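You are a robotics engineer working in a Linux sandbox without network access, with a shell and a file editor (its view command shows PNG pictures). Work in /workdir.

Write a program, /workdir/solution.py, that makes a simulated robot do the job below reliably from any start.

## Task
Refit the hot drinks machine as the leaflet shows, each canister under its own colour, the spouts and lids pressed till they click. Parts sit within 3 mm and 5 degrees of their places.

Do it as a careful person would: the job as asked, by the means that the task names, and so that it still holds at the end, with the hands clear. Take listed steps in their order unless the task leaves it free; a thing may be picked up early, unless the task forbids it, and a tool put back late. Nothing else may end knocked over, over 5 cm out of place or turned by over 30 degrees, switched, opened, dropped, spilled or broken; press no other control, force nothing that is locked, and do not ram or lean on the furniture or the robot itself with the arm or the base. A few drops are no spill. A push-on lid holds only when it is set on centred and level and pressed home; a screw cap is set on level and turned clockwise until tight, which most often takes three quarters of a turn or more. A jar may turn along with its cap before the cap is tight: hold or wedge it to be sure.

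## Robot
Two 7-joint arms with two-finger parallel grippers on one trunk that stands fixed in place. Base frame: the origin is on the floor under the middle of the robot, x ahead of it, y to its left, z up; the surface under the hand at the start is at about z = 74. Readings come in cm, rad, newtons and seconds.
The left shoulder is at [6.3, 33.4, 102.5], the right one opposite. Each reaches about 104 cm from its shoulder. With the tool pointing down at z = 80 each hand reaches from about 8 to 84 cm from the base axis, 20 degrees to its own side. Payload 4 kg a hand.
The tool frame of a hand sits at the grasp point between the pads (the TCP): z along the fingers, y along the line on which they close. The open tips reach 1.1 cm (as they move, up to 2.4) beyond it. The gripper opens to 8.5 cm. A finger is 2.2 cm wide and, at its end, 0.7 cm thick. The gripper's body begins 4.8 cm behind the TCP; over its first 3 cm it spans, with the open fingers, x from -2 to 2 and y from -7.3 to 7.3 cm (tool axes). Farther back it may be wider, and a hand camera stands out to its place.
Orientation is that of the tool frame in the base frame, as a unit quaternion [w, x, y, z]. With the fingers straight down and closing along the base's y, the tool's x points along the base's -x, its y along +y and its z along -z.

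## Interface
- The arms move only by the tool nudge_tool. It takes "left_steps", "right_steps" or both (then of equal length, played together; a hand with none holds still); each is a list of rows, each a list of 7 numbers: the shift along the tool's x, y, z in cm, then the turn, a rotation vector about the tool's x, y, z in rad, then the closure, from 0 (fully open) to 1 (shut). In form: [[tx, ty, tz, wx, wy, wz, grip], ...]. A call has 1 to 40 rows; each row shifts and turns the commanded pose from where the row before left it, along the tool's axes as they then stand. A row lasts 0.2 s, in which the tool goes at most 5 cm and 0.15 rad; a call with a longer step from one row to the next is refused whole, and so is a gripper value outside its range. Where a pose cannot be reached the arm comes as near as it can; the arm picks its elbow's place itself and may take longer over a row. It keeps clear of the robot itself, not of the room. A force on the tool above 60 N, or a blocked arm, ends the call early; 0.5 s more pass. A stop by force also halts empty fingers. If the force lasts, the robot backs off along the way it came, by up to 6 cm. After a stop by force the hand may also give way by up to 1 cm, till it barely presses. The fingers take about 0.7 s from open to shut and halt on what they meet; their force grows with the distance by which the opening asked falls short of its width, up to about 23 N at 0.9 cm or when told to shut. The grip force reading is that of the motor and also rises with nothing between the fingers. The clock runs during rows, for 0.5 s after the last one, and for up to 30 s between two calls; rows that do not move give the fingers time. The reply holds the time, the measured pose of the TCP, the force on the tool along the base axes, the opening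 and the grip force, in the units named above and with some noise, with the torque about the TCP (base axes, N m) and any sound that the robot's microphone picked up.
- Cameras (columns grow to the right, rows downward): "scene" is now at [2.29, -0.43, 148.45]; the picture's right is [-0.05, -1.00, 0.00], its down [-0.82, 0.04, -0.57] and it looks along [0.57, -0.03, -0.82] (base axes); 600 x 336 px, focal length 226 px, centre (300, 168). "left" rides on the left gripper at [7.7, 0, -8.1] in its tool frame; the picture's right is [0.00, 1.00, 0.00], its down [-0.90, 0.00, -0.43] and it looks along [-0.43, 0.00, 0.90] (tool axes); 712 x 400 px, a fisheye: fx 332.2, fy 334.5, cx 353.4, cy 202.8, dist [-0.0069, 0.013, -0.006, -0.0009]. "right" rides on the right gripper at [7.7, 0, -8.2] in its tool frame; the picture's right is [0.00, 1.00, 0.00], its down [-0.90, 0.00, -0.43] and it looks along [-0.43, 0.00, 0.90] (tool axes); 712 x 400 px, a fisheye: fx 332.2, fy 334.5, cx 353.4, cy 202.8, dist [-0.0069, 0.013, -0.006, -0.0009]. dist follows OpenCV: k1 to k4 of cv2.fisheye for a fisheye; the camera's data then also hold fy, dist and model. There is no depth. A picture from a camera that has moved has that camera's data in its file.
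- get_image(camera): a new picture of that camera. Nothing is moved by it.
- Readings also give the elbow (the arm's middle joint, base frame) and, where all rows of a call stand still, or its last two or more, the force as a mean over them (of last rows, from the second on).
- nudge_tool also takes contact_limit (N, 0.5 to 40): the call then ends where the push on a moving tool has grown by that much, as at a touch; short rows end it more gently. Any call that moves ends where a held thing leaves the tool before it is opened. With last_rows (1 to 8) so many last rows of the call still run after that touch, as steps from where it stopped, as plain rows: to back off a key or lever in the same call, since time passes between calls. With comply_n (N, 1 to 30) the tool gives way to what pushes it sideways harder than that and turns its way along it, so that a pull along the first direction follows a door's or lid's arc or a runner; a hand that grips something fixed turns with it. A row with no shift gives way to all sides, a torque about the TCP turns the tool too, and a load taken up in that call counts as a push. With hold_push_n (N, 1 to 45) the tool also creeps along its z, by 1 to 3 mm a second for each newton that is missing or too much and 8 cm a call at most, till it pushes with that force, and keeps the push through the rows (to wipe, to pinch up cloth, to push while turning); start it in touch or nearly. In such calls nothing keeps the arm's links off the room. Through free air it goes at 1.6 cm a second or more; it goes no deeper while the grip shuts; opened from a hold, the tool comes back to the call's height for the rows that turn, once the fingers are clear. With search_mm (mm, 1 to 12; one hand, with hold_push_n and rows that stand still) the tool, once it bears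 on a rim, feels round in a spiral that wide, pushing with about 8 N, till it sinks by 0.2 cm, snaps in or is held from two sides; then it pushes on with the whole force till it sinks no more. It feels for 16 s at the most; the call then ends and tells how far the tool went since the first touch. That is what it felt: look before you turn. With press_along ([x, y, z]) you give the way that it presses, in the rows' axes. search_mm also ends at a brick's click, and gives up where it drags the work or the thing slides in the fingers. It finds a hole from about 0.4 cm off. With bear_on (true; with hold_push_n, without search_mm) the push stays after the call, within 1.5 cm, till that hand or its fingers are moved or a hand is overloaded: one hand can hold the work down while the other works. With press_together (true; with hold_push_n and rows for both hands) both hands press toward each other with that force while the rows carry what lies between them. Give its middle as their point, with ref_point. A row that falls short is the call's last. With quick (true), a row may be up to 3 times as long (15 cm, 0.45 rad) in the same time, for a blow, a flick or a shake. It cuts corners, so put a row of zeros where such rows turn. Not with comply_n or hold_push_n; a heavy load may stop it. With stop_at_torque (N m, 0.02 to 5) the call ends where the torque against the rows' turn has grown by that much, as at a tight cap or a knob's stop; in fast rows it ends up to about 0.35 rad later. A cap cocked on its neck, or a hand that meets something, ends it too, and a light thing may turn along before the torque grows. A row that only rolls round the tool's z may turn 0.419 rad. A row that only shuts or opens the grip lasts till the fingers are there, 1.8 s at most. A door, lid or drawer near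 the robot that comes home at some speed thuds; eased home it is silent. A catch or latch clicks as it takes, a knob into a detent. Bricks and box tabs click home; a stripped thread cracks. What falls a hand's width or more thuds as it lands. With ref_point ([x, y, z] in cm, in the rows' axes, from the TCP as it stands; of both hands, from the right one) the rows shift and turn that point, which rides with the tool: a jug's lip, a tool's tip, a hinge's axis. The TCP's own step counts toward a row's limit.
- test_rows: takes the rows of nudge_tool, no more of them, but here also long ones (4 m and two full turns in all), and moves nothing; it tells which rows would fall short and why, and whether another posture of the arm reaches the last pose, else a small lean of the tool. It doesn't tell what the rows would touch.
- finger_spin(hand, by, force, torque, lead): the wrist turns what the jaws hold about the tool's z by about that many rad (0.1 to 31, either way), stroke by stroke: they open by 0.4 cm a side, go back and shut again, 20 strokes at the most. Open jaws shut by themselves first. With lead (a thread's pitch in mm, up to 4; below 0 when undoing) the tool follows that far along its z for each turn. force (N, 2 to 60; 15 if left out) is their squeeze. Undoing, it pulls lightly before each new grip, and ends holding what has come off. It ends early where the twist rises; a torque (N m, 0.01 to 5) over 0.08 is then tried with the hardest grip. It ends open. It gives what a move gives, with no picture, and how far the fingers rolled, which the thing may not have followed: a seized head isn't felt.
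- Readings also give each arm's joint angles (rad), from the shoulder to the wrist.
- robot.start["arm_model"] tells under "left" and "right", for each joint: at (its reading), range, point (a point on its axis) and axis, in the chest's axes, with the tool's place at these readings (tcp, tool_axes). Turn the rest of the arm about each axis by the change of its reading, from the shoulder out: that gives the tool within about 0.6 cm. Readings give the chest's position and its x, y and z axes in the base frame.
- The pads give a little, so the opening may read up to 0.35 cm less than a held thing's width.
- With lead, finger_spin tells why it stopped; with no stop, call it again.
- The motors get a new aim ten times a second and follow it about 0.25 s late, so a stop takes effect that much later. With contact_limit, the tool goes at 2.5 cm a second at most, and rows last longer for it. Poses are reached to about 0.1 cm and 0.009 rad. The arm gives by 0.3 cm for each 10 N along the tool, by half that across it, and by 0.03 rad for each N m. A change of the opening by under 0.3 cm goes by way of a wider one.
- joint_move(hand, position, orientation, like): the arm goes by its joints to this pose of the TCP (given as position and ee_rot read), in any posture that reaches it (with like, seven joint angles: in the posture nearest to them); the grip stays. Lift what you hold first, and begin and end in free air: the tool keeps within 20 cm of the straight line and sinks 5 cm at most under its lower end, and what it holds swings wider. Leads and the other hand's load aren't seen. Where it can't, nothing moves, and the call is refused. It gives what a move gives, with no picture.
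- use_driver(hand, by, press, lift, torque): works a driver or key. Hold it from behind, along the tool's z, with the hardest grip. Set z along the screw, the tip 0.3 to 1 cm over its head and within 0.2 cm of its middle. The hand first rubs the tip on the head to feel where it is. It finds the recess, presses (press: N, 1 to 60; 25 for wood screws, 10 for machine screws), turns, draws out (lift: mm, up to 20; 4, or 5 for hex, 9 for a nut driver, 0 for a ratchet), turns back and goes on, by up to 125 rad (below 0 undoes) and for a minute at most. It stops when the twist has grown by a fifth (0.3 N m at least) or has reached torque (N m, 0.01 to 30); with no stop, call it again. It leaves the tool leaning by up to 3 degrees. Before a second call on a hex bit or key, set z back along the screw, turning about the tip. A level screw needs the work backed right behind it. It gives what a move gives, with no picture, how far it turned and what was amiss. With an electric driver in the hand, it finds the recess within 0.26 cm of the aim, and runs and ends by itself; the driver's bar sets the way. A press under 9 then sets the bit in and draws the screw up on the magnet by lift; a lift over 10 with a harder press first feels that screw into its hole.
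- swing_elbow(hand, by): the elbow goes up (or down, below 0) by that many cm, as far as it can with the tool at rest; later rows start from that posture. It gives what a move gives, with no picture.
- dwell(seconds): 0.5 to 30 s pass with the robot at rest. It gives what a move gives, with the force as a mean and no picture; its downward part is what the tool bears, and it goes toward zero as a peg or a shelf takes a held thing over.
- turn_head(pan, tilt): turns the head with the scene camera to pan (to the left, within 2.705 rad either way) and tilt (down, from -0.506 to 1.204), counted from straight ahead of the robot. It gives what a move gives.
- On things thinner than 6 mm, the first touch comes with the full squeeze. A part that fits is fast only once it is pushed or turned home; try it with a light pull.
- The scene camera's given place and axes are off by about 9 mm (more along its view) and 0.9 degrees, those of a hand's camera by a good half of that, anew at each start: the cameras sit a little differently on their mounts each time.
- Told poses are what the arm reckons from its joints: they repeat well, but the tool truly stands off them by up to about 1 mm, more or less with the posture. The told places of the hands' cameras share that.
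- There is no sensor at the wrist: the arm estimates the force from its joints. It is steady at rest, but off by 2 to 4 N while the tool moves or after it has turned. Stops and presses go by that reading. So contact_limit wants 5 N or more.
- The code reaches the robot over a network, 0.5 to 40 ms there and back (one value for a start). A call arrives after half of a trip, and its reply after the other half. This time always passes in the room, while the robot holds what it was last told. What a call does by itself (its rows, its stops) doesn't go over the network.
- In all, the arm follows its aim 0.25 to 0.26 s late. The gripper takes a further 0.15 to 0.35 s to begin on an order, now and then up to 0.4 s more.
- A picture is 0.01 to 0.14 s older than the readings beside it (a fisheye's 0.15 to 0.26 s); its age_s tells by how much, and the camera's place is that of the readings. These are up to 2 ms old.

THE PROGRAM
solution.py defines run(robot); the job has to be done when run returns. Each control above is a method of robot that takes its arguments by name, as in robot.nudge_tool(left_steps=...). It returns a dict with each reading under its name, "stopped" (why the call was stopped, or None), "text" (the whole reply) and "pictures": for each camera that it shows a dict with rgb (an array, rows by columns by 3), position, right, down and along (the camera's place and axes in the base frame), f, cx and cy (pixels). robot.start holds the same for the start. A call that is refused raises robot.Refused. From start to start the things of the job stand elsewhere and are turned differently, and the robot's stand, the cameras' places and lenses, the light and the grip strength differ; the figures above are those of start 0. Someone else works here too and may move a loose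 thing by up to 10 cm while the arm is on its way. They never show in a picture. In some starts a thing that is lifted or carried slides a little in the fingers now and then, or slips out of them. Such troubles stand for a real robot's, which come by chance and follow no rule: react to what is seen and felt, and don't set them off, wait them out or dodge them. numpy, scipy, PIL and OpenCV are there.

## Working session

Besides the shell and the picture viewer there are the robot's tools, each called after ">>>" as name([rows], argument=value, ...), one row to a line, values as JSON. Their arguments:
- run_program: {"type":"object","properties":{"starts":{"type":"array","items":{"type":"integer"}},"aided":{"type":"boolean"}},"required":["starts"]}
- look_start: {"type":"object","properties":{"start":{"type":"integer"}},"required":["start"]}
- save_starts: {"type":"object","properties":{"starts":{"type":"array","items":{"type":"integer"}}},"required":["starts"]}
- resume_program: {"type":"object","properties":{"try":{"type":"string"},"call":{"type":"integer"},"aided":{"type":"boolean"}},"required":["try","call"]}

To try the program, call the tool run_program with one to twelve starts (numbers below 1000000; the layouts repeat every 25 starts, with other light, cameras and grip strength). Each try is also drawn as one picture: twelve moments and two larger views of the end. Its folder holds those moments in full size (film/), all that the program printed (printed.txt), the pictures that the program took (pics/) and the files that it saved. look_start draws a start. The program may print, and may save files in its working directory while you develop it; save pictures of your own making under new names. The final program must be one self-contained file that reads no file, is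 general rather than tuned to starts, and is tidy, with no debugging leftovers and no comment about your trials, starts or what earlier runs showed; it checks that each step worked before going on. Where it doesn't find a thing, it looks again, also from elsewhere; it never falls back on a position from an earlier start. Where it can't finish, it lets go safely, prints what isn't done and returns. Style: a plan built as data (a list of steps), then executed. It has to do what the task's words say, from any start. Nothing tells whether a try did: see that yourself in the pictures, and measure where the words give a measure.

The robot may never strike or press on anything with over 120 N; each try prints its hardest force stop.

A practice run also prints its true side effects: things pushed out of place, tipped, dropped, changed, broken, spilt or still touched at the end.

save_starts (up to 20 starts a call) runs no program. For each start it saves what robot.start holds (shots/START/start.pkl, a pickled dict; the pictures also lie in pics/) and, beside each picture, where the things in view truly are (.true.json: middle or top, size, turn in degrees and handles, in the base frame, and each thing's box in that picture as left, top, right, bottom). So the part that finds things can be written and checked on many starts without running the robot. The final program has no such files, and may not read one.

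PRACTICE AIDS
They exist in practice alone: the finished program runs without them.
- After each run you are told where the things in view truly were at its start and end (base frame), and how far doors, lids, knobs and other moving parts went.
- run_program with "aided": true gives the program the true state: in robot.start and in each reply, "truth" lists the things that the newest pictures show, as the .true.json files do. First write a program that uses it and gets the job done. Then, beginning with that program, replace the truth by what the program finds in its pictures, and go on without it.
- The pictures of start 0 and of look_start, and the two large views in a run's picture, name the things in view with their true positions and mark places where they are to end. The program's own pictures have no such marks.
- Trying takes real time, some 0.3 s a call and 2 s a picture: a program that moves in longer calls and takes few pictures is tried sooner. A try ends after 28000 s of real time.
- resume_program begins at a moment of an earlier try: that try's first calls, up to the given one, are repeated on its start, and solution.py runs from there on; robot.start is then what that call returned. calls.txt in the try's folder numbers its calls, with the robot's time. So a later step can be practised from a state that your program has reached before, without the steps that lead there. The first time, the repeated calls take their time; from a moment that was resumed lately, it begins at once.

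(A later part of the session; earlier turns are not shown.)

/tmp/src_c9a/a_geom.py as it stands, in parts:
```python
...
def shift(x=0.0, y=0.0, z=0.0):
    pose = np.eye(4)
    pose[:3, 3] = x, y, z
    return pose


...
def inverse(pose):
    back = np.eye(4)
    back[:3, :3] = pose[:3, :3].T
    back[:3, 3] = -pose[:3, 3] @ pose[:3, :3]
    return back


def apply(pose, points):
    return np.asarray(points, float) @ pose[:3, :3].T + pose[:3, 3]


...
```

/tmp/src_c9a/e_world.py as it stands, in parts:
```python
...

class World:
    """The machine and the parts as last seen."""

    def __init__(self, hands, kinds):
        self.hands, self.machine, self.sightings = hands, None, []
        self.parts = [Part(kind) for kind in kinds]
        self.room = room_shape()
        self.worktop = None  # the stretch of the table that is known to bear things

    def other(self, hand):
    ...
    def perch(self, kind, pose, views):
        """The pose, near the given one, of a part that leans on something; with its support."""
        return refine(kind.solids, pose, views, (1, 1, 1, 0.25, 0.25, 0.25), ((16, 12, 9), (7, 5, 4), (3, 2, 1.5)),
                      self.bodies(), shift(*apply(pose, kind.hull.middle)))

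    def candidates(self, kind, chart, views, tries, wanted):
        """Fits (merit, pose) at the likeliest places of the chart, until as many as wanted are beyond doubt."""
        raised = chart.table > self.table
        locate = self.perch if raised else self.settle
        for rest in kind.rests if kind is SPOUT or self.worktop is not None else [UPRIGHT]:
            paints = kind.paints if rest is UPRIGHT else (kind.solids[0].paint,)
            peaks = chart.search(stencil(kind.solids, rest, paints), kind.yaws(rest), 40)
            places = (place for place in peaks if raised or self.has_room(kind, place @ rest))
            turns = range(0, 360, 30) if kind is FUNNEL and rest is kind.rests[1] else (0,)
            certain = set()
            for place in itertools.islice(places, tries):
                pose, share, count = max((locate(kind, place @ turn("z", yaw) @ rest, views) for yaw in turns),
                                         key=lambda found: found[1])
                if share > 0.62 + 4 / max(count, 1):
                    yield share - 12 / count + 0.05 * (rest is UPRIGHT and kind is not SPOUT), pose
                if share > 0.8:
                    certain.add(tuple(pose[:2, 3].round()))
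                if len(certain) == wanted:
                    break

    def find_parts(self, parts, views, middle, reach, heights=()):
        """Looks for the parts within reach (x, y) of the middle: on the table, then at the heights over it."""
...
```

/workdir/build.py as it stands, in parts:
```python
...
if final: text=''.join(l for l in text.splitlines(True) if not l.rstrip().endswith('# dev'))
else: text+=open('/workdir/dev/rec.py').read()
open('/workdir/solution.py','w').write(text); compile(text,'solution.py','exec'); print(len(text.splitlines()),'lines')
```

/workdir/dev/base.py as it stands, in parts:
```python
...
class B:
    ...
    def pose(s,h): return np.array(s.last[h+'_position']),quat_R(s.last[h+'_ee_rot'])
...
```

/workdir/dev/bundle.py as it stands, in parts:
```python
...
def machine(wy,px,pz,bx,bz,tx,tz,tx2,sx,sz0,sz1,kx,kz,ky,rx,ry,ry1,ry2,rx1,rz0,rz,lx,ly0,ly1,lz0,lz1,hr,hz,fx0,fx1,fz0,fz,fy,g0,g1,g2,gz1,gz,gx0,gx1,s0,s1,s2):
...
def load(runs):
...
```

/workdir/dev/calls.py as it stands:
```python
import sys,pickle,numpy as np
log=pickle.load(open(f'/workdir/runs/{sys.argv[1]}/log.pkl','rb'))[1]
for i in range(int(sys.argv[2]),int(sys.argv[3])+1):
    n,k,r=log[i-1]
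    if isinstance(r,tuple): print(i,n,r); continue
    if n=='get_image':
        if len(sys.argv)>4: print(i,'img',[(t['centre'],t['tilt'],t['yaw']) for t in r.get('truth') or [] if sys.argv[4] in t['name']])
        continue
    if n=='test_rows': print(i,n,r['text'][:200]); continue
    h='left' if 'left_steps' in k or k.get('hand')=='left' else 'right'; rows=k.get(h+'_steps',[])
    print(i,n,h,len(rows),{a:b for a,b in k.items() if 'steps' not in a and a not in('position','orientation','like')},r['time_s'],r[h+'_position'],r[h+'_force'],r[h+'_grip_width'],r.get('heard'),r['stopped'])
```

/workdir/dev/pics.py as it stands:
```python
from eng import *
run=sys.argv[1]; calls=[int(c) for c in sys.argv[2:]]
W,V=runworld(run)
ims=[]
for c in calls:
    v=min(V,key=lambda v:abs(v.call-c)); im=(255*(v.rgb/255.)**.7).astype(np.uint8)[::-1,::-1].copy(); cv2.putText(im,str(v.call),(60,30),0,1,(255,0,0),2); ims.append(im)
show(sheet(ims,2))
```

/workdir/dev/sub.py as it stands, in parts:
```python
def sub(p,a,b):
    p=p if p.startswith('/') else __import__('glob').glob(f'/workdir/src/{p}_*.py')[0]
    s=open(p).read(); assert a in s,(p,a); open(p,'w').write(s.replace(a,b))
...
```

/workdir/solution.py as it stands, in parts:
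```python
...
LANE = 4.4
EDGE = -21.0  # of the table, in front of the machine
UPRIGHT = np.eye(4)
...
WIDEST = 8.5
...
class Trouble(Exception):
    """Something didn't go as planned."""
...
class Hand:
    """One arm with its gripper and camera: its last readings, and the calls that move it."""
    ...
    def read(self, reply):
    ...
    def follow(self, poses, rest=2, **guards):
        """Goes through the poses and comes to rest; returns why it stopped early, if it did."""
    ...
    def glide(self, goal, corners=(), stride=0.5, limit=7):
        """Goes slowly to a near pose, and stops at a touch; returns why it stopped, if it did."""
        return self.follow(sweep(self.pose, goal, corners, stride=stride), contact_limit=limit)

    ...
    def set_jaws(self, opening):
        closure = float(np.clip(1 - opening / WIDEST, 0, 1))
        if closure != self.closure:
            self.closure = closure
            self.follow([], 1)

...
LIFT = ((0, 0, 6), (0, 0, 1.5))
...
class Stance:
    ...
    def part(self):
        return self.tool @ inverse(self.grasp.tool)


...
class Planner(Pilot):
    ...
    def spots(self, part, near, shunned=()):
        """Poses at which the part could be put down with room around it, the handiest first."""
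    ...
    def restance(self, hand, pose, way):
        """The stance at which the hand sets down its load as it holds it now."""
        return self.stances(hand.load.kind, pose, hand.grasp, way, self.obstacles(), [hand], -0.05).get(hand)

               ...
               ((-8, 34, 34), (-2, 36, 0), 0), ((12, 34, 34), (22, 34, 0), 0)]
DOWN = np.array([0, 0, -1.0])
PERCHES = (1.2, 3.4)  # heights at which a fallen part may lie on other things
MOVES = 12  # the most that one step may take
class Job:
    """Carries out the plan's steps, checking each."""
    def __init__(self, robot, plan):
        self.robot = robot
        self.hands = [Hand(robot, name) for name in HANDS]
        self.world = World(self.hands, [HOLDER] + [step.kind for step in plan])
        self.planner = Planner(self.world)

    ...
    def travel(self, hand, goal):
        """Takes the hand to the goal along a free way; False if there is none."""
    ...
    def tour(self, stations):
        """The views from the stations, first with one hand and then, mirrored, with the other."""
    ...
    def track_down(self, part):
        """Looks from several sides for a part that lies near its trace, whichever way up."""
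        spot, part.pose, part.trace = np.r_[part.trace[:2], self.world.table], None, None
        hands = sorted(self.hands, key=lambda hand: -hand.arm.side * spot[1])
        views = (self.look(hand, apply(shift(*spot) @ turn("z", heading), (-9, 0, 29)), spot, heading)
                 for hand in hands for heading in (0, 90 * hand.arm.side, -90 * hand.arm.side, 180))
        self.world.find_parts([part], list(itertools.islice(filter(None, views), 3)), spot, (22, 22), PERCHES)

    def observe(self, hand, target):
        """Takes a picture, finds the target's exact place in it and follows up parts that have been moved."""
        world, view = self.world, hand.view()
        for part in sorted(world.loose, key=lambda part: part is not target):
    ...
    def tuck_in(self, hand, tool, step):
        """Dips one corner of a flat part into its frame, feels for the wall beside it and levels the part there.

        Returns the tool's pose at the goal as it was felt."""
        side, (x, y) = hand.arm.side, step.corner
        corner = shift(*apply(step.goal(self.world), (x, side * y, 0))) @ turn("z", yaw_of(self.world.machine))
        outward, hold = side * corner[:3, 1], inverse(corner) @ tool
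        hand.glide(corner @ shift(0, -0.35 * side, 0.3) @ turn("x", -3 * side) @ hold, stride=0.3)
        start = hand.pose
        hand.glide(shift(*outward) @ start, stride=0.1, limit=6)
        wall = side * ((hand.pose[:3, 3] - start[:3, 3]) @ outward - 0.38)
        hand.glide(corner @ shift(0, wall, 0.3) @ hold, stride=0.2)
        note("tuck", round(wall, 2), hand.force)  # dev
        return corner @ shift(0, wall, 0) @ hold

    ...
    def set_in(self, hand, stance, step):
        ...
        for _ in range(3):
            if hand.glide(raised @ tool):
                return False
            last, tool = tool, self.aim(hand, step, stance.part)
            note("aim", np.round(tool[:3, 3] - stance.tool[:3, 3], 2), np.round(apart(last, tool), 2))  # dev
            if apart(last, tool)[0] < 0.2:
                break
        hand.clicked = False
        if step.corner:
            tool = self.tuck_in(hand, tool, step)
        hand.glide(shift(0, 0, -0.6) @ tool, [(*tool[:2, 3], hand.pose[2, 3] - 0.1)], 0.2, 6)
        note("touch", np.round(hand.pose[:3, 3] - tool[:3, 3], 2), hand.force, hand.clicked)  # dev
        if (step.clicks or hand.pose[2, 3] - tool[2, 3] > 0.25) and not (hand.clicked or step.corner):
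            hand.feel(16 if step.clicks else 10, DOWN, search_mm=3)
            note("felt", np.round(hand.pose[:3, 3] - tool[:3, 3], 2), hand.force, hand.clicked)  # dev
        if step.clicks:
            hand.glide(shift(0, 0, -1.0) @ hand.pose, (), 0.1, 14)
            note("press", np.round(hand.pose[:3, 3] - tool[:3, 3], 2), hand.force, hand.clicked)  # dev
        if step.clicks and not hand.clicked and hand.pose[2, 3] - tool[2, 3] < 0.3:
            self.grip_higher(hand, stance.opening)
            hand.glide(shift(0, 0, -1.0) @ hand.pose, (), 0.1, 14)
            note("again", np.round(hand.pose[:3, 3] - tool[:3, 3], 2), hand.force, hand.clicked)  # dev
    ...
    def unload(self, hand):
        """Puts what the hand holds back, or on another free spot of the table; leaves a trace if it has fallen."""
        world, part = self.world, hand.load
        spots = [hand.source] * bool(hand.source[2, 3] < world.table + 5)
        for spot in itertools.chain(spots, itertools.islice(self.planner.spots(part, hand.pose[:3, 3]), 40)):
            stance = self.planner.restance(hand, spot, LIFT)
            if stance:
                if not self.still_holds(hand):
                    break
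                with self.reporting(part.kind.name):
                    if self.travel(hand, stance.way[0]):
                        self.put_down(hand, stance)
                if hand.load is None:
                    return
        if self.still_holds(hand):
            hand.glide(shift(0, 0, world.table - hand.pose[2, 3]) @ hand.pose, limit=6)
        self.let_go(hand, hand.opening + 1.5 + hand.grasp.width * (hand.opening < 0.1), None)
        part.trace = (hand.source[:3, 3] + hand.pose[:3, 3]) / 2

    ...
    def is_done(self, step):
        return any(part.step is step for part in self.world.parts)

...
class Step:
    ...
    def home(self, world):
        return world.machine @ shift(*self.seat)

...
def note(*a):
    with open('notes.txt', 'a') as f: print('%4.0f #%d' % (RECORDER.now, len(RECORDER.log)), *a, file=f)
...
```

```bash
cd /workdir; cat > /tmp/e2.py <<'EOF'
import sys; sys.path.insert(0,'/workdir/dev')
from sub import *
sub('h','''DOWN = np.array([0, 0, -1.0])
''','''# Where they look for what has fallen onto the machine.
OVER_MACHINE = [((-15, 7, 36), (2, 0, 16), -10), ((-2, 16, 46), (6, 0, 18), -60)]
DOWN = np.array([0, 0, -1.0])
''')
sub('h','''        self.robot = robot
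        self.hands = [Hand''','''        self.robot, self.plan = robot, plan
        self.hands = [Hand''')
sub('h','''        """Looks from several sides for a part that lies near its trace, whichever way up."""
''','''        """Looks from several sides for a part that lies near its trace or on the machine, whichever way up."""
''')
sub('h','''spot, (22, 22), PERCHES)
''','''spot, (22, 22), PERCHES)
        if part.pose is None:
            seats = [step.home(self.world) for step in self.plan if step.kind is part.kind and not self.is_done(step)]
            self.world.find_on_machine(part, list(self.tour(OVER_MACHINE)), seats)
''')
sub('h','''        for spot in itertools.chain(spots, itertools.islice(self.planner.spots(part, hand.pose[:3, 3]), 40)):
            stance = self.planner.restance(hand, spot, LIFT)
            if stance:
''','''        for spot in itertools.chain(spots, itertools.islice(self.planner.spots(part, hand.pose[:3, 3]), 40)):
            stances = (self.planner.restance(hand, shift(0, 0, rise) @ spot, LIFT) for rise in (0, 0.9))
            stance = next(filter(None, stances), None)
            if stance:
''')
sub('h','''        if step.corner:
            tool = self.tuck_in(hand, tool, step)
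        hand.glide(shift(0, 0, -0.6) @ tool, [(*tool[:2, 3], hand.pose[2, 3] - 0.1)], 0.2, 6)
''','''        entry = self.tuck_in(hand, tool, step) if step.corner else tool
        hand.glide(shift(0, 0, -0.6) @ entry, [(*entry[:2, 3], hand.pose[2, 3] - 0.1)], 0.2, 6)
''')
sub('h','''        if (step.clicks or hand.pose[2, 3] - tool[2, 3] > 0.25) and not (hand.clicked or step.corner):
''','''        if step.corner:
            hand.glide(shift(*(tool - hand.pose)[:2, 3]) @ hand.pose, stride=0.1)
            note("centred", np.round(hand.pose[:3, 3] - tool[:3, 3], 2), hand.force)  # dev
        elif (step.clicks or hand.pose[2, 3] - tool[2, 3] > 0.25) and not hand.clicked:
''')
sub('h','''        Returns the tool's pose at the goal as it was felt."""''','''        Returns the tool's pose at which the part goes down along that wall."""''')
sub('e','''                if share > 0.62 + 4 / max(count, 1):
''','''                if convinces(share, count):
''')
sub('e','''class World:
''','''def convinces(share, count):
    """Whether a fit with that support shows a part."""
    return share > 0.62 + 4 / max(count, 1)


class World:
''')
open('/workdir/src/e_world.py','a').write('''
    def find_on_machine(self, part, views, seats):
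        """Looks for a part that has fallen into one of the seats, or onto the machine's shelf or deck."""
        fits = [self.perch(part.kind, seat, views) for seat in seats]
        note("seats", part.kind.name, [(round(share, 2), count) for _, share, count in fits])  # dev
        part.pose = next((pose for pose, share, count in fits if convinces(share, count)), None)
        self.find_parts([part], views, apply(self.machine, (6, 0, 0)), (16, 16), LEDGES)
''')
sub('b','''EDGE = -21.0''','''LEDGES = (12.4, 19.6)  # heights of the shelf and the deck
EDGE = -21.0''')
EOF
python3 /tmp/e2.py; grep -n "def shift" -A6 src/a_geom.py
cat > dev/drop3.py <<'EOF'

# ---- practice harness: lets parts fall over the machine
_follow, _seen, _rng = Hand.follow, set(), None
_deliver = Job.deliver
def _over(job, move, step):
    global _rng
    hand = move.pick.hand
    if _rng is None: _rng = np.random.default_rng(int(abs(hand.robot.start['left_position'][0] * 1000 + hand.robot.start['right_position'][1] * 77)) + SEED)
    if move.final and hand.load not in _seen and not step.slides:
        _seen.add(hand.load)
        if _rng.random() < CHANCE.get(hand.load.kind.name, 0.35):
            off = _rng.normal(0, 1, 2) * _rng.choice([0.3, 2.5, 4]); off[0] = min(off[0], 3)
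            goal = shift(*off, 2) @ move.place.way[0]
            if job.travel(hand, goal):
                held = inverse(job.world.machine) @ hand.pose @ inverse(hand.grasp.tool)
                note('DROP', hand.load.kind.name, np.round(held[:3, 3], 1), 'up %.2f' % held[2, 2])
                hand.set_jaws(min(WIDEST, hand.grasp.width + 2)); hand.follow([], 3); hand.set_jaws(0)
                raise Trouble('the held thing left the tool')
    return _deliver(job, move, step)
Job.deliver = _over
SEED = 0
CHANCE = {'spout': 0.25, 'funnel': 0.3}
EOF
python3 build.py; cat dev/drop3.py >> solution.py; python3 -c "compile(open('solution.py').read(),'s','exec')"
```

```text
19:def shift(x=0.0, y=0.0, z=0.0):
20-    pose = np.eye(4)
21-    pose[:3, 3] = x, y, z
22-    return pose
23-
24-
25-def turn(axis, degrees):
2004 lines
```

>>> run_program(starts=[50,52,53,61,63,71], aided=true)

```text
start 50: the program ran to its end; ended at 1336 s after 457 calls; force stops 0; side effects: tm bowl0 on the floor; tm chute0 on the floor; picture: runs/020_start50/film.png
truly, at the start (base frame, cm): mixing funnel middle [56.1, -19.3, 76.2], turned -81.0 degrees; steam trap middle [47.0, -14.6, 74.9], turned -129.0 degrees; tea canister middle [63.7, 20.4, 79.2], turned 73.0 degrees; powder chute middle [39.2, 8.8, 76.2], turned 141.0 degrees; mixing funnel middle [56.7, -28.2, 76.2], turned -84.0 degrees; steam trap middle [47.2, -30.9, 74.9], turned -86.0 degrees; coffee canister middle [46.9, 16.7, 79.2], turned 92.0 degrees; powder chute middle [52.6, 30.2, 76.2], turned -3.0 degrees; drip tray middle [37.2, -23.9, 75.3], turned -88.0 degrees; drip grille middle [36.8, -4.3, 75.0], turned 91.0 degrees; whipper spout middle [66.8, -37.8, 76.3], turned 114.0 degrees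; canister lid middle [40.1, 27.9, 75.2], turned -16.0 degrees; whipper spout middle [47.1, -38.9, 76.3], turned -94.0 degrees; canister lid middle [77.2, 34.3, 75.2], turned 82.0 degrees
truly, at the end (base frame, cm): mixing funnel middle [52.9, -28.1, 2.6], turned -94.0 degrees; steam trap middle [47.0, -14.6, 74.9], turned -129.0 degrees; tea canister middle [59.3, -39.1, 79.2], turned -30.0 degrees; mixing funnel middle [51.8, 4.5, 89.6], turned -54.0 degrees; steam trap middle [47.2, -30.9, 74.9], turned -86.0 degrees; coffee canister middle [46.9, 16.7, 79.2], turned 92.0 degrees; powder chute middle [52.6, 30.2, 76.2], turned -3.0 degrees; drip tray middle [49.7, 0.1, 76.5], turned 90.0 degrees; drip grille middle [49.8, 0.2, 78.1], turned 90.0 degrees; whipper spout middle [51.8, -4.4, 85.9], turned -145.0 degrees; canister lid middle [40.1, 27.9, 75.2], turned -16.0 degrees; whipper spout middle [51.8, 4.4, 85.9], turned 90.0 degrees; canister lid middle [77.2, 34.3, 75.2], turned 82.0 degrees; peanut bar middle [41.5, -58.5, 74.8], turned 5.0 degrees; snack box left front ear middle [38.1, -76.5, 74.1], turned to -0.0 degrees (shut 90.0, open 0.0); snack box left inner wall middle [48.0, -68.3, 74.1], turned to 0.0 degrees (shut 90.0, open 0.0)
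truly, parts that move: snack box left front ear turns from 90 (shut) to 0 (open) degrees: -0 at the start, -0 to -0 on the way, -0 at the end; snack box left inner wall turns from 90 (shut) to 0 (open) degrees: 0 at the start, 0 to 0 on the way, 0 at the end
spout: the held thing left the tool
spout: the held thing left the tool
funnel: the held thing left the tool
giving up: the funnel is nowhere to be seen
not done: the funnel at (0, -4.4, 13.4) in the machine's frame
not done: the steam trap at (0, 4.4, 17.2) in the machine's frame
not done: the steam trap at (0, -4.4, 17.2) in the machine's frame
not done: the tea canister at (10.15, 4.4, 19.6) in the machine's frame
not done: the coffee canister at (10.15, -4.4, 19.6) in the machine's frame
not done: the chute at (0, 4.4, 18.3) in the machine's frame
not done: the chute at (0, -4.4, 18.3) in the machine's frame
not done: the lid at (10.15, 4.4, 29.5) in the machine's frame
not done: the lid at (10.15, -4.4, 29.5) in the machine's frame
real 2894 s, sim 1336 s, calls 457 {'joint_move': 177, 'test_rows': 97, 'nudge_tool': 592, 'get_image': 127}

start 52: the program ran to its end; ended at 782 s after 271 calls; force stops 0; side effects: none; picture: runs/020_start52/film.png
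truly, at the start (base frame, cm): mixing funnel middle [45.8, 0.8, 76.2], turned 16.0 degrees; steam trap middle [36.7, -3.8, 74.9], turned -94.0 degrees; tea canister middle [61.4, 30.8, 79.2], turned 80.0 degrees; powder chute middle [27.9, 25.2, 76.2], turned -163.0 degrees; mixing funnel middle [57.9, -22.3, 76.2], turned -69.0 degrees; steam trap middle [38.7, -16.5, 74.9], turned -77.0 degrees; coffee canister middle [63.7, 41.5, 79.2], turned -98.0 degrees; powder chute middle [43.5, 47.5, 76.2], turned 91.0 degrees; drip tray middle [27.7, -8.5, 75.3], turned -87.0 degrees; drip grille middle [28.5, 10.6, 75.0], turned -97.0 degrees; whipper spout middle [60.5, -2.4, 76.3], turned -98.0 degrees; canister lid middle [38.5, 34.3, 75.2], turned -96.0 degrees; whipper spout middle [60.9, -9.4, 76.3], turned -176.0 degrees; canister lid middle [28.8, 45.1, 75.2], turned 20.0 degrees; spout holder middle [55.0, -7.5, 75.7], turned -90.0 degrees
truly, at the end (base frame, cm): mixing funnel middle [41.8, 19.4, 89.6], turned -74.0 degrees; steam trap middle [36.7, -3.8, 74.9], turned -94.0 degrees; tea canister middle [61.4, 30.8, 79.2], turned 80.0 degrees; powder chute middle [27.9, 25.2, 76.2], turned -163.0 degrees; mixing funnel middle [44.3, 27.3, 77.4], turned -173.0 degrees; steam trap middle [38.7, -16.5, 74.9], turned -77.0 degrees; coffee canister middle [63.7, 41.5, 79.2], turned -98.0 degrees; powder chute middle [43.5, 47.5, 76.2], turned 91.0 degrees; drip tray middle [39.7, 14.9, 76.5], turned 90.0 degrees; drip grille middle [39.8, 14.9, 78.1], turned -90.0 degrees; whipper spout middle [41.8, 10.6, 85.9], turned -173.0 degrees; canister lid middle [38.5, 34.3, 75.2], turned -96.0 degrees; whipper spout middle [41.8, 19.4, 85.9], turned -176.0 degrees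; canister lid middle [28.8, 45.1, 75.2], turned 20.0 degrees; snack box left front ear middle [28.1, -61.5, 74.1], turned to -0.0 degrees (shut 90.0, open 0.0); idli middle [41.2, 65.7, 75.5], turned -90.0 degrees
truly, parts that move: snack box left front ear turns from 90 (shut) to 0 (open) degrees: -0 at the start, -0 to -0 on the way, -0 at the end; snack box front wall turns from 90 (shut) to 0 (open) degrees: 0 at the start, 0 to 0 on the way, 0 at the end
funnel: the held thing left the tool
giving up: the funnel is nowhere to be seen
not done: the funnel at (0, -4.4, 13.4) in the machine's frame
not done: the steam trap at (0, 4.4, 17.2) in the machine's frame
not done: the steam trap at (0, -4.4, 17.2) in the machine's frame
not done: the tea canister at (10.15, 4.4, 19.6) in the machine's frame
not done: the coffee canister at (10.15, -4.4, 19.6) in the machine's frame
not done: the chute at (0, 4.4, 18.3) in the machine's frame
not done: the chute at (0, -4.4, 18.3) in the machine's frame
not done: the lid at (10.15, 4.4, 29.5) in the machine's frame
not done: the lid at (10.15, -4.4, 29.5) in the machine's frame
real 2306 s, sim 782 s, calls 271 {'test_rows': 123, 'nudge_tool': 318, 'joint_move': 53, 'get_image': 91}

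start 53: the program ran to its end; ended at 1208 s after 489 calls; force stops 0; side effects: tm chute1 on the floor; picture: runs/020_start53/film.png
truly, at the start (base frame, cm): mixing funnel middle [57.1, 11.3, 76.2], turned 152.0 degrees; steam trap middle [46.6, 12.1, 74.9], turned 13.0 degrees; tea canister middle [66.7, 40.4, 79.2], turned -114.0 degrees; powder chute middle [36.0, 44.3, 76.2], turned -3.0 degrees; mixing funnel middle [54.4, -13.4, 76.2], turned -101.0 degrees; steam trap middle [55.0, 1.5, 74.9], turned 133.0 degrees; coffee canister middle [74.0, 54.5, 79.2], turned -132.0 degrees; powder chute middle [52.1, 45.5, 76.2], turned -67.0 degrees; drip tray middle [40.4, -6.4, 75.3], turned -125.0 degrees; drip grille middle [37.9, 25.3, 75.0], turned -84.0 degrees; whipper spout middle [65.0, -10.0, 76.3], turned 52.0 degrees; canister lid middle [40.8, 62.1, 75.3], turned -5.0 degrees; whipper spout middle [68.3, -1.6, 76.3], turned 82.0 degrees; canister lid middle [50.8, 56.8, 75.2], turned 169.0 degrees
truly, at the end (base frame, cm): mixing funnel middle [51.7, 20.6, 89.6], turned 78.0 degrees; steam trap middle [51.7, 20.6, 92.1], turned -48.0 degrees; tea canister middle [60.7, 29.4, 98.8], turned -90.0 degrees; powder chute middle [52.9, 29.5, 94.5], turned -90.0 degrees; mixing funnel middle [51.8, 29.4, 89.6], turned 72.0 degrees; steam trap middle [51.8, 29.5, 92.1], turned 150.0 degrees; coffee canister middle [60.7, 20.6, 98.8], turned -90.0 degrees; powder chute middle [34.3, 26.7, 1.6], turned -21.0 degrees; drip tray middle [49.7, 24.9, 76.5], turned 90.0 degrees; drip grille middle [49.8, 24.9, 78.1], turned -90.0 degrees; whipper spout middle [51.8, 29.4, 85.9], turned 89.0 degrees; canister lid middle [40.8,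 62.1, 75.3], turned -5.0 degrees; canister lid middle [50.8, 56.8, 75.2], turned 169.0 degrees; snack box front wall middle [38.0, -65.0, 74.1], turned to 0.0 degrees (shut 90.0, open 0.0); snack box right front ear middle [38.1, -78.5, 74.1], turned to -0.0 degrees (shut 90.0, open 0.0); snack box left front ear middle [38.1, -51.5, 74.1], turned to -0.0 degrees (shut 90.0, open 0.0)
truly, parts that move: snack box front wall turns from 90 (shut) to 0 (open) degrees: 0 at the start, 0 to 0 on the way, 0 at the end; snack box right front ear turns from 90 (shut) to 0 (open) degrees: -0 at the start, -0 to -0 on the way, -0 at the end; snack box left front ear turns from 90 (shut) to 0 (open) degrees: -0 at the start, -0 to -0 on the way, -0 at the end
spout: the held thing left the tool
steam trap: the held thing left the tool
chute: the held thing left the tool
giving up: the chute is nowhere to be seen
not done: the chute at (0, -4.4, 18.3) in the machine's frame
not done: the lid at (10.15, 4.4, 29.5) in the machine's frame
not done: the lid at (10.15, -4.4, 29.5) in the machine's frame
real 2352 s, sim 1208 s, calls 489 {'test_rows': 149, 'nudge_tool': 582, 'joint_move': 81, 'get_image': 166}

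start 61: the program ran to its end; ended at 1110 s after 452 calls; force stops 0; side effects: tm trap0 on the floor; picture: runs/020_start61/film.png
truly, at the start (base frame, cm): mixing funnel middle [62.1, -22.9, 76.2], turned -99.0 degrees; steam trap middle [51.5, -19.4, 74.9], turned -99.0 degrees; tea canister middle [74.4, 10.0, 79.2], turned -111.0 degrees; powder chute middle [40.9, 10.8, 76.2], turned 26.0 degrees; mixing funnel middle [56.0, -41.9, 76.2], turned -162.0 degrees; steam trap middle [73.9, -41.3, 74.9], turned -87.0 degrees; coffee canister middle [81.5, 23.1, 79.2], turned 48.0 degrees; powder chute middle [49.2, 29.4, 76.2], turned -168.0 degrees; drip tray middle [41.8, -31.0, 75.3], turned -94.0 degrees; drip grille middle [43.4, -4.6, 75.0], turned -95.0 degrees; whipper spout middle [68.9, -17.1, 76.3], turned -24.0 degrees; canister lid middle [52.2, 9.6, 75.2], turned -98.0 degrees; whipper spout middle [45.1, -18.8, 76.3], turned 1.0 degrees; canister lid middle [58.4, 25.8, 75.2], turned 37.0 degrees
truly, at the end (base frame, cm): steam trap middle [-140.6, -113.8, 2.9], turned 180.0 degrees; tea canister middle [74.4, 10.0, 79.2], turned -111.0 degrees; powder chute middle [40.9, 10.8, 76.2], turned 26.0 degrees; mixing funnel middle [56.8, -0.6, 89.6], turned -177.0 degrees; steam trap middle [56.8, -0.6, 92.1], turned -103.0 degrees; coffee canister middle [81.5, 23.1, 79.2], turned 48.0 degrees; powder chute middle [49.2, 29.4, 76.2], turned -168.0 degrees; drip tray middle [54.7, -4.9, 76.5], turned 90.0 degrees; drip grille middle [54.8, -4.9, 78.1], turned -90.0 degrees; whipper spout middle [56.8, -0.6, 85.9], turned 171.0 degrees; canister lid middle [52.2, 9.6, 75.2], turned -98.0 degrees; canister lid middle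 [58.4, 25.8, 75.2], turned 37.0 degrees; peanut bar middle [46.5, -63.5, 74.8], turned 5.0 degrees; snack box left front ear middle [43.1, -81.5, 74.1], turned to -0.0 degrees (shut 90.0, open 0.0); snack box left inner wall middle [53.0, -73.3, 74.1], turned to 0.0 degrees (shut 90.0, open 0.0); idli middle [56.2, 61.3, 75.5], turned -90.0 degrees
truly, parts that move: snack box left front ear turns from 90 (shut) to 0 (open) degrees: -0 at the start, -0 to -0 on the way, -0 at the end; snack box left inner wall turns from 90 (shut) to 0 (open) degrees: 0 at the start, 0 to 0 on the way, 0 at the end
spout: the spout has been moved
spout: the spout has been moved
spout: the held thing left the tool
steam trap: the held thing left the tool
giving up: the steam trap is nowhere to be seen
not done: the steam trap at (0, -4.4, 17.2) in the machine's frame
not done: the tea canister at (10.15, 4.4, 19.6) in the machine's frame
not done: the coffee canister at (10.15, -4.4, 19.6) in the machine's frame
not done: the chute at (0, 4.4, 18.3) in the machine's frame
not done: the chute at (0, -4.4, 18.3) in the machine's frame
not done: the lid at (10.15, 4.4, 29.5) in the machine's frame
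not done: the lid at (10.15, -4.4, 29.5) in the machine's frame
real 1361 s, sim 1110 s, calls 452 {'joint_move': 113, 'test_rows': 62, 'nudge_tool': 574, 'get_image': 142}

start 63: the program ran to its end; ended at 775 s after 292 calls; force stops 0; side effects: tm spout0 on the floor; picture: runs/020_start63/film.png
truly, at the start (base frame, cm): mixing funnel middle [59.5, -10.8, 76.2], turned 171.0 degrees; steam trap middle [48.9, -11.2, 74.9], turned -87.0 degrees; tea canister middle [69.8, 19.3, 79.2], turned 101.0 degrees; powder chute middle [44.9, 25.2, 76.2], turned 107.0 degrees; mixing funnel middle [56.2, -25.2, 76.2], turned 171.0 degrees; steam trap middle [47.9, -19.1, 74.9], turned -170.0 degrees; coffee canister middle [64.5, 34.7, 79.2], turned -126.0 degrees; powder chute middle [52.8, 38.4, 76.2], turned -160.0 degrees; drip tray middle [37.7, -27.5, 75.3], turned -86.0 degrees; drip grille middle [39.1, 3.5, 75.0], turned -92.0 degrees; whipper spout middle [70.6, -8.9, 76.9], turned -96.0 degrees; canister lid middle [55.0, 21.5, 75.2], turned 172.0 degrees; whipper spout middle [39.7, -12.4, 76.3], turned 17.0 degrees; canister lid middle [44.1, 36.5, 75.2], turned 19.0 degrees
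truly, at the end (base frame, cm): mixing funnel middle [59.9, -10.8, 76.2], turned 174.0 degrees; steam trap middle [39.8, -17.0, 74.9], turned -132.0 degrees; tea canister middle [69.8, 19.3, 79.2], turned 101.0 degrees; powder chute middle [44.9, 25.2, 76.2], turned 107.0 degrees; mixing funnel middle [56.2, -25.2, 76.2], turned 171.0 degrees; steam trap middle [47.9, -19.1, 74.9], turned -170.0 degrees; coffee canister middle [64.5, 34.7, 79.2], turned -126.0 degrees; powder chute middle [52.8, 38.4, 76.2], turned -160.0 degrees; drip tray middle [49.7, 4.9, 76.5], turned 90.0 degrees; drip grille middle [49.8, 4.9, 78.1], turned -90.0 degrees; whipper spout middle [11.1, 23.2, 1.6], turned 34.0 degrees; canister lid middle [55.0, 21.5, 75.2], turned 172.0 degrees; whipper spout middle [54.4, -9.7, 75.3], turned 91.0 degrees; canister lid middle [44.1, 36.5, 75.2], turned 19.0 degrees; snack box left front ear middle [38.1, -71.5, 74.1], turned to -0.0 degrees (shut 90.0, open 0.0); peanut bar middle [41.5, -53.5, 74.8], turned 5.0 degrees
truly, parts that move: snack box left front ear turns from 90 (shut) to 0 (open) degrees: -0 at the start, -0 to -0 on the way, -0 at the end
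spout: the held thing left the tool
spout: the held thing left the tool
spout: the spout isn't in the fingers as it should be
spout: the spout has been moved
spout: the spout has been moved
spout: the spout has been moved
spout: the spout has been moved
spout: the spout has been moved
spout: the spout has been moved
spout: the spout has been moved
spout: the spout has been moved
giving up: the spout can't be fitted
not done: the spout at (0, 4.4, 9.6) in the machine's frame
not done: the spout at (0, -4.4, 9.6) in the machine's frame
not done: the funnel at (0, 4.4, 13.4) in the machine's frame
not done: the funnel at (0, -4.4, 13.4) in the machine's frame
not done: the steam trap at (0, 4.4, 17.2) in the machine's frame
not done: the steam trap at (0, -4.4, 17.2) in the machine's frame
not done: the tea canister at (10.15, 4.4, 19.6) in the machine's frame
not done: the coffee canister at (10.15, -4.4, 19.6) in the machine's frame
not done: the chute at (0, 4.4, 18.3) in the machine's frame
not done: the chute at (0, -4.4, 18.3) in the machine's frame
not done: the lid at (10.15, 4.4, 29.5) in the machine's frame
not done: the lid at (10.15, -4.4, 29.5) in the machine's frame
real 1090 s, sim 775 s, calls 292 {'joint_move': 51, 'test_rows': 18, 'nudge_tool': 419, 'get_image': 86}

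start 71: the program ran to its end; ended at 1287 s after 398 calls; force stops 0; side effects: tm bowl1 on the floor; picture: runs/020_start71/film.png
truly, at the start (base frame, cm): mixing funnel middle [55.3, -17.7, 76.2], turned -180.0 degrees; steam trap middle [47.9, -17.5, 74.9], turned -88.0 degrees; tea canister middle [66.2, 16.5, 79.2], turned -28.0 degrees; powder chute middle [35.1, 33.7, 76.2], turned -19.0 degrees; mixing funnel middle [55.8, -35.3, 76.2], turned -3.0 degrees; steam trap middle [50.9, -26.0, 74.9], turned -96.0 degrees; coffee canister middle [62.0, 33.6, 79.2], turned -101.0 degrees; powder chute middle [49.9, 32.4, 76.2], turned -40.0 degrees; drip tray middle [39.2, -29.1, 75.3], turned 91.0 degrees; drip grille middle [38.9, -3.3, 75.0], turned -83.0 degrees; whipper spout middle [70.4, -34.4, 76.3], turned 125.0 degrees; canister lid middle [42.4, 16.3, 75.2], turned -11.0 degrees; whipper spout middle [57.7, -28.0, 76.3], turned 102.0 degrees; canister lid middle [53.3, 22.1, 75.2], turned -93.0 degrees; spout holder middle [65.0, -22.5, 75.7], turned -90.0 degrees
truly, at the end (base frame, cm): mixing funnel middle [51.8, 4.4, 89.6], turned 153.0 degrees; steam trap middle [47.9, -17.5, 74.9], turned -88.0 degrees; tea canister middle [66.2, 16.5, 79.2], turned -28.0 degrees; powder chute middle [35.1, 33.7, 76.2], turned -19.0 degrees; mixing funnel middle [32.0, 5.4, 2.6], turned 136.0 degrees; steam trap middle [50.9, -26.0, 74.9], turned -96.0 degrees; coffee canister middle [62.1, 33.7, 79.2], turned -101.0 degrees; powder chute middle [49.9, 32.4, 76.2], turned -40.0 degrees; drip tray middle [49.7, 0.1, 76.5], turned -90.0 degrees; drip grille middle [49.8, 0.1, 78.1], turned -90.0 degrees; whipper spout middle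 [51.8, -4.4, 85.9], turned 96.0 degrees; canister lid middle [42.5, 16.9, 75.2], turned -11.0 degrees; whipper spout middle [51.8, 4.4, 85.9], turned 72.0 degrees; canister lid middle [53.3, 22.1, 75.2], turned -93.0 degrees; peanut bar middle [41.5, -58.5, 74.8], turned 5.0 degrees; snack box left front ear middle [38.1, -76.5, 74.1], turned to -0.0 degrees (shut 90.0, open 0.0)
truly, parts that move: snack box left front ear turns from 90 (shut) to 0 (open) degrees: -0 at the start, -0 to -0 on the way, -0 at the end; snack box left inner wall turns from 90 (shut) to 0 (open) degrees: 0 at the start, 0 to 0 on the way, 0 at the end
grille: the grille has been moved
funnel: the held thing left the tool
funnel: the held thing left the tool
giving up: the funnel is nowhere to be seen
not done: the funnel at (0, -4.4, 13.4) in the machine's frame
not done: the steam trap at (0, 4.4, 17.2) in the machine's frame
not done: the steam trap at (0, -4.4, 17.2) in the machine's frame
not done: the tea canister at (10.15, 4.4, 19.6) in the machine's frame
not done: the coffee canister at (10.15, -4.4, 19.6) in the machine's frame
not done: the chute at (0, 4.4, 18.3) in the machine's frame
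not done: the chute at (0, -4.4, 18.3) in the machine's frame
not done: the lid at (10.15, 4.4, 29.5) in the machine's frame
not done: the lid at (10.15, -4.4, 29.5) in the machine's frame
real 3371 s, sim 1287 s, calls 398 {'test_rows': 136, 'nudge_tool': 475, 'get_image': 122, 'joint_move': 211}
```

```bash
cd /workdir; for d in runs/020_*; do echo "== $d"; awk '/DROP/{p=1} p&&/DROP|seats|found|TROUBLE| move |moved/{print} /inspect/{p=0}' $d/notes.txt | cut -c1-130; grep "centred\|tuck\|inspect grille" $d/notes.txt | cut -c1-150; done
```

```text
== runs/020_start50
 247 #115 DROP spout [-7.5 -4.4 19.3] up 1.00
 251 #118 TROUBLE the held thing left the tool
 353 #157 seats spout [(np.float64(0.18), 132), (np.float64(0.16), 136)]
 353 #157 found spout [42.65  3.12 78.62] 180 -1.0 0.79 4 0
 353 #157 move spout right True 0.5 -30/0 0/0 3.2 5.2 5.2
 388 #171 DROP spout [ 0.5  6.8 19.4] up 1.00
 392 #174 TROUBLE the held thing left the tool
 502 #213 seats spout [(np.float64(0.15), 132), (np.float64(0.18), 136)]
 502 #213 found spout [64.88 15.34 78.62] 180 -1.0 0.66 4 0
 502 #213 move spout left False 5.3 -135/-58 0/32 3.2 4.300000000000001 5.2
 583 #236 move spout right True 5.3 0/-39 0/50 3.2 5.2 5.2
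 851 #330 DROP funnel [ 0.5  5.4 21.3] up 1.00
 855 #333 TROUBLE the held thing left the tool
 979 #372 seats funnel [(np.float64(0.17), 423), (np.float64(0.22), 394)]
 979 #372 move funnel right True 0.2 -30/0 0/0 5.65 7.7 7.7
 183 #86 tuck 0.32 [-0.1 -3.6  0.8]
 186 #88 centred [0.03 0.04 0.01] [ 0.3  1.2 -0.7]
 208 #100 inspect grille 72 level 0.59 [ 0.07  0.14 -0.    0.    0.   -0.01] free 0.60 [ 0.14  0.13 -0.02  0.    0.01 -0.01] ERR -0.04 -0.02 0.02 yaw 
== runs/020_start52
 323 #150 DROP funnel [-1.4  7.8 21.4] up 1.00
 328 #153 TROUBLE the held thing left the tool
 438 #190 seats funnel [(np.float64(0.18), 430), (np.float64(0.2), 427)]
 438 #190 move funnel left True 1.1 89/16 0/16 5.65 7.7 7.7
 192 #86 tuck -0.34 [-0.1  4.9  2.2]
 195 #88 centred [ 0.02 -0.06 -0.04] [ 0.6 -1.  -0.2]
 214 #99 inspect grille 71 level 0.58 [ 0.02 -0.1  -0.    0.    0.   -0.  ] free 0.69 [-0.15 -0.03  0.04 -0.03  0.01 -0.01] ERR -0.07 -0.01 0.05 yaw -
== runs/020_start53
 274 #131 DROP spout [ 1.2  5.  19.4] up 1.00
 278 #134 TROUBLE the held thing left the tool
 337 #164 seats spout [(np.float64(0.31), 136), (np.float64(0.15), 136)]
 337 #164 found spout [52.86 30.28 86.41] -3 1.0 0.85 4 12.4
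 337 #164 move spout left True 1.5 177/0 179/0 3.2 5.2 5.2
 532 #253 DROP steam trap [-0.6  4.9 24.7] up 1.00
 536 #256 TROUBLE the held thing left the tool
 582 #285 seats steam trap [(np.float64(0.94), 263), (np.float64(0.03), 266)]
 582 #285 move steam trap left True 1.8 166/-2 149/-24 5.7 7.7 7.7
 794 #374 DROP chute [-4.1  2.4 27.1] up 1.00
 797 #377 TROUBLE the held thing left the tool
 869 #407 seats chute [(np.float64(0.24), 243), (np.float64(0.28), 273)]
 869 #407 move chute left True 1.6 -92/-8 179/-8 3.4 5.4 5.4
 137 #58 slid or stuck
 143 #62 slid or stuck
 210 #103 tuck -0.3 [-0.2  5.   0.7]
 213 #105 centred [-0.05 -0.05 -0.02] [ 0.3 -0.3  0.1]
 231 #116 inspect grille 83 level 0.61 [ 0.02 -0.08  0.01  0.    0.   -0.01] free 0.65 [ 0.02 -0.13  0.02  0.01  0.01 -0.  ] ERR -0.09 0.04 -0.01 yaw 
== runs/020_start61
 505 #207 DROP spout [ 0.5 -0.  19.3] up 1.00
 509 #210 TROUBLE the held thing left the tool
 617 #251 seats spout [(np.float64(0.59), 136)]
 617 #251 found spout [57.28 -9.17 86.56] -129 0.5 0.78 4 12.4
 617 #251 move spout left True 2.9 -151/-29 0/31 3.2 5.2 5.2
 854 #348 DROP steam trap [-3.6 -1.4 25.1] up 1.00
 858 #351 TROUBLE the held thing left the tool
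 948 #389 seats steam trap [(np.float64(0.03), 239)]
1085 #450 TROUBLE the steam trap is nowhere to be seen
 117 #53 slid or stuck
 198 #95 tuck 0.27 [ 0.5 -3.6  0.9]
 201 #97 centred [0.   0.03 0.01] [ 0.3  0.4 -0.5]
 219 #108 inspect grille 83 level 0.67 [-0.21  0.05  0.01  0.    0.    0.  ] free 0.66 [-0.28  0.06  0.05 -0.    0.    0.  ] ERR -0.30 -0.04 0.07 yaw 
== runs/020_start63
 261 #114 DROP spout [-0.1  5.1 19.5] up 1.00
 265 #117 TROUBLE the held thing left the tool
 296 #134 found spout [54.93 -7.42 75.71] -110 0.0 0.79 4 0
 296 #134 move spout right True 2.1 75/24 0/24 3.2 5.2 5.2
 335 #147 DROP spout [-8.5  2.7 19.5] up 1.00
 339 #150 TROUBLE the held thing left the tool
 433 #188 seats spout [(np.float64(0.18), 136), (np.float64(0.14), 136)]
 433 #188 move steam trap right False 1.4 45/0 0/0 5.7 7.7 7.7
 490 #205 move spout right True 6.2 -109/-51 0/38 3.2 4.300000000000001 5.2
 533 #217 TROUBLE the spout isn't in the fingers as it should be
 550 #226 moved? spout 0.43 50 [55.  -7.5 75.7] False
 550 #226 move spout right True 6.9 -108/-51 0/38 3.2 3.9000000000000004 5.2
 568 #230 moved? spout 0.43 49 [55.  -7.5 75.7] False
 575 #232 TROUBLE the spout has been moved
 578 #234 move spout right True 6.9 -108/-51 0/38 3.2 3.9000000000000004 5.2
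 594 #238 moved? spout 0.4 49 [55.  -7.4 75.7] False
 602 #240 TROUBLE the spout has been moved
 605 #242 move spout right True 6.9 -107/-51 0/38 3.2 3.9000000000000004 5.2
 620 #246 moved? spout 0.42 49 [55.  -7.4 75.7] False
 628 #248 TROUBLE the spout has been moved
 631 #250 move spout right True 7.0 -107/-51 0/38 3.2 3.9000000000000004 5.2
 651 #254 moved? spout 0.42 49 [55.  -7.4 75.7] False
 658 #256 TROUBLE the spout has been moved
 662 #258 move spout right True 7.0 -107/-51 0/38 3.2 3.9000000000000004 5.2
 676 #262 moved? spout 0.42 48 [55.  -7.4 75.7] False
 684 #264 TROUBLE the spout has been moved
 688 #266 move spout right True 6.9 -107/-51 0/38 3.2 3.9000000000000004 5.2
 706 #270 moved? spout 0.42 49 [55.  -7.4 75.7] False
 713 #272 TROUBLE the spout has been moved
 716 #274 move spout right True 6.9 -107/-51 0/38 3.2 3.9000000000000004 5.2
 732 #278 moved? spout 0.41 49 [55.  -7.4 75.7] False
 740 #280 TROUBLE the spout has been moved
 743 #282 move spout right True 6.9 -106/-46 0/43 3.2 3.9000000000000004 5.2
 758 #286 moved? spout 0.39 50 [55.  -7.4 75.7] False
 766 #288 TROUBLE the spout has been moved
 770 #290 TROUBLE the spout can't be fitted
 198 #86 tuck -0.26 [ 0.9  3.9 -0.8]
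 201 #88 centred [-0.05 -0.01 -0.01] [ 0.2 -0.5  1.3]
 219 #99 inspect grille 87 level 0.62 [ 0.08 -0.11  0.    0.    0.    0.  ] free 0.61 [ 0.1  -0.1   0.01 -0.    0.01 -0.  ] ERR -0.08 0.01 0.11 yaw 0 
== runs/020_start71
 337 #156 DROP funnel [-0.5  4.6 21.4] up 1.00
 341 #159 TROUBLE the held thing left the tool
 462 #198 seats funnel [(np.float64(0.23), 422), (np.float64(0.21), 432)]
 462 #198 move funnel right True 0.2 59/0 0/0 5.65 7.7 7.7
 520 #211 DROP funnel [ 0.1  8.3 21.4] up 1.00
 524 #214 TROUBLE the held thing left the tool
 644 #254 seats funnel [(np.float64(0.23), 420), (np.float64(0.22), 434)]
 940 #317 found funnel [59.42 22.67 74.79] -1 0.9 0.87 4 1.2
 940 #317 move funnel left True 1.7 -29/-10 0/7 5.65 7.7 7.7
 184 #87 tuck 0.16 [ 0.7 -1.4  0.5]
 187 #89 centred [-0.04  0.03  0.07] [-0.4  1.1 -1. ]
 208 #101 inspect grille 86 level 0.68 [ 0.02  0.1   0.    0.    0.   -0.  ] free 0.71 [ 0.03  0.09  0.02  0.    0.01 -0.  ] ERR -0.04 0.00 0.03 yaw -
```

```bash
cd /workdir; awk '/#205 move/{p=1} p{print} /#232 TROUBLE/{p=0}' runs/020_start63/notes.txt | cut -c1-200; dev/py calls.py 020_start63 205 226 spout | cut -c1-230; dev/py pics.py 020_start63 210 212 214 217 219 226
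```

```text
 490 #205 move spout right True 6.2 -109/-51 0/38 3.2 4.300000000000001 5.2
 515 #208 travel right 28 [0.13 0.21] None
 515 #209 observe spout 0.87 49 [ 0.    0.07  0.08 -0.    0.    0.  ] ERR -0.10 -0.09 0.11 yaw 0 tilt 90
 519 #211 close 0.75 51 [ 0.   -0.01 -0.01 -0.    0.    0.  ] ERR -0.10 -0.07 0.11 yaw 0 tilt 90
 521 #212 grip right spout 3.15 [ 0.3 -1.  -1. ]
 521 #213 held [ 0.67 51.  ] [-0.05  0.06  0.   -0.    0.   -0.  ] ERR -0.02 -0.06 0.11 yaw 0 tilt 90
 533 #216 travel right 34 [0.12 0.33] None
 533 #217 register 0.86 316 [ 0.008 -0.036  0.009 -0.002  0.     0.001]
 533 #217 load spout 51 firm 0.20 sag 0.11 0.11 loose 0.27 [ 0.    0.02  0.   -0.   -0.    0.  ] ERR -1.21 0.04 0.03 yaw 0 tilt 22
 533 #217 TROUBLE the spout isn't in the fingers as it should be
 534 #219 load spout 51 firm 0.20 sag 0.11 0.09 loose 0.28 [ 0.    0.02  0.   -0.   -0.    0.  ] ERR -1.22 0.08 0.01 yaw 0 tilt 22
 542 #221 travel right 34 [0.04 0.34] None
 550 #226 observe spout 0.43 50 [ 0.   -0.01 -0.04 -0.02  0.    0.  ] ERR -0.08 0.06 0.41 yaw 0 tilt 69
 550 #226 moved? spout 0.43 50 [55.  -7.5 75.7] False
 550 #226 move spout right True 6.9 -108/-51 0/38 3.2 3.9000000000000004 5.2
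 568 #229 travel right 1 [0.07 0.21] None
 568 #230 observe spout 0.43 49 [ 0.   -0.02 -0.02  0.    0.   -0.  ] ERR -0.09 0.09 0.41 yaw 0 tilt 69
 568 #230 moved? spout 0.43 49 [55.  -7.5 75.7] False
 575 #232 close 0.34 51 [ 0.    0.05  0.09  0.01  0.   -0.  ] ERR -0.09 -0.00 0.41 yaw 0 tilt 69
 575 #232 TROUBLE the spout has been moved
205 img [([11.1, 23.2, 1.6], 90, 34.0), ([54.3, -9.6, 75.6], 90, 160.0), ([70.1, -13.4, 75.7], 0, -95.0)]
206 nudge_tool right 1 {} 508.2 [40.02, -17.03, 83.37] [-0.7, 1.1, 0.2] 4.28 None None
207 test_rows every row is in reach
208 nudge_tool right 31 {} 515.1 [51.16, -17.65, 81.17] [-0.5, 3.1, 3.0] 4.28 None None
209 img [([11.1, 23.2, 1.6], 90, 34.0), ([54.3, -9.6, 75.6], 90, 160.0), ([70.1, -13.4, 75.7], 0, -95.0)]
210 nudge_tool right 17 {'contact_limit': 7} 519.4 [53.14, -12.74, 76.8] [0.3, -0.7, -0.8] 4.28 None None
211 img [([11.1, 23.2, 1.6], 90, 34.0), ([54.3, -9.6, 75.6], 90, 160.0), ([70.1, -13.4, 75.7], 0, -95.0)]
212 nudge_tool right 1 {} 521.2 [53.15, -12.75, 76.81] [0.3, -1.0, -1.0] 3.15 None None
213 img [([11.1, 23.2, 1.6], 90, 34.0), ([54.3, -9.6, 75.6], 90, 159.0), ([70.1, -13.4, 75.7], 0, -95.0)]
214 nudge_tool right 15 {'contact_limit': 12} 524.8 [53.18, -12.77, 82.8] [-0.3, 1.2, 0.1] 3.15 None None
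215 test_rows every row is in reach
216 nudge_tool right 37 {} 532.9 [50.57, 9.44, 97.01] [-3.2, -1.9, 0.0] 3.15 None None
217 img [([11.1, 23.2, 1.6], 90, 34.0), ([52.9, 9.4, 93.7], 22, -173.0), ([70.1, -13.4, 75.7], 0, -95.0)]
218 nudge_tool right 2 {} 534.0 [50.57, 9.44, 97.0] [-3.0, -1.7, 0.0] 3.15 None None
219 img [([11.1, 23.2, 1.6], 90, 34.0), ([52.9, 9.4, 93.7], 22, -173.0), ([70.1, -13.4, 75.7], 0, -95.0)]
220 test_rows every row is in reach
221 nudge_tool right 37 {} 542.4 [53.19, -12.75, 82.83] [0.6, 0.6, 0.9] 3.15 None None
222 nudge_tool right 13 {'contact_limit': 7} 545.5 [53.23, -12.74, 77.78] [0.8, 0.1, -0.6] 3.15 None None
223 nudge_tool right 11 {'contact_limit': 5} 546.7 [53.25, -12.73, 77.64] [-0.3, 0.7, 0.9] 3.15 None stopped in row 4 (right hand): the force on the tool changed by as much as was asked; the commanded pose now lies on the row's li
224 nudge_tool right 1 {} 547.8 [53.25, -12.73, 77.64] [-0.3, -0.5, -0.2] 4.35 None None
225 nudge_tool right 8 {} 550.0 [51.35, -17.92, 81.92] [-0.5, 0.7, 0.2] 4.35 None None
226 img [([11.1, 23.2, 1.6], 90, 34.0), ([54.4, -9.7, 75.3], 69, 91.0), ([70.1, -13.4, 75.7], 0, -95.0)]
```

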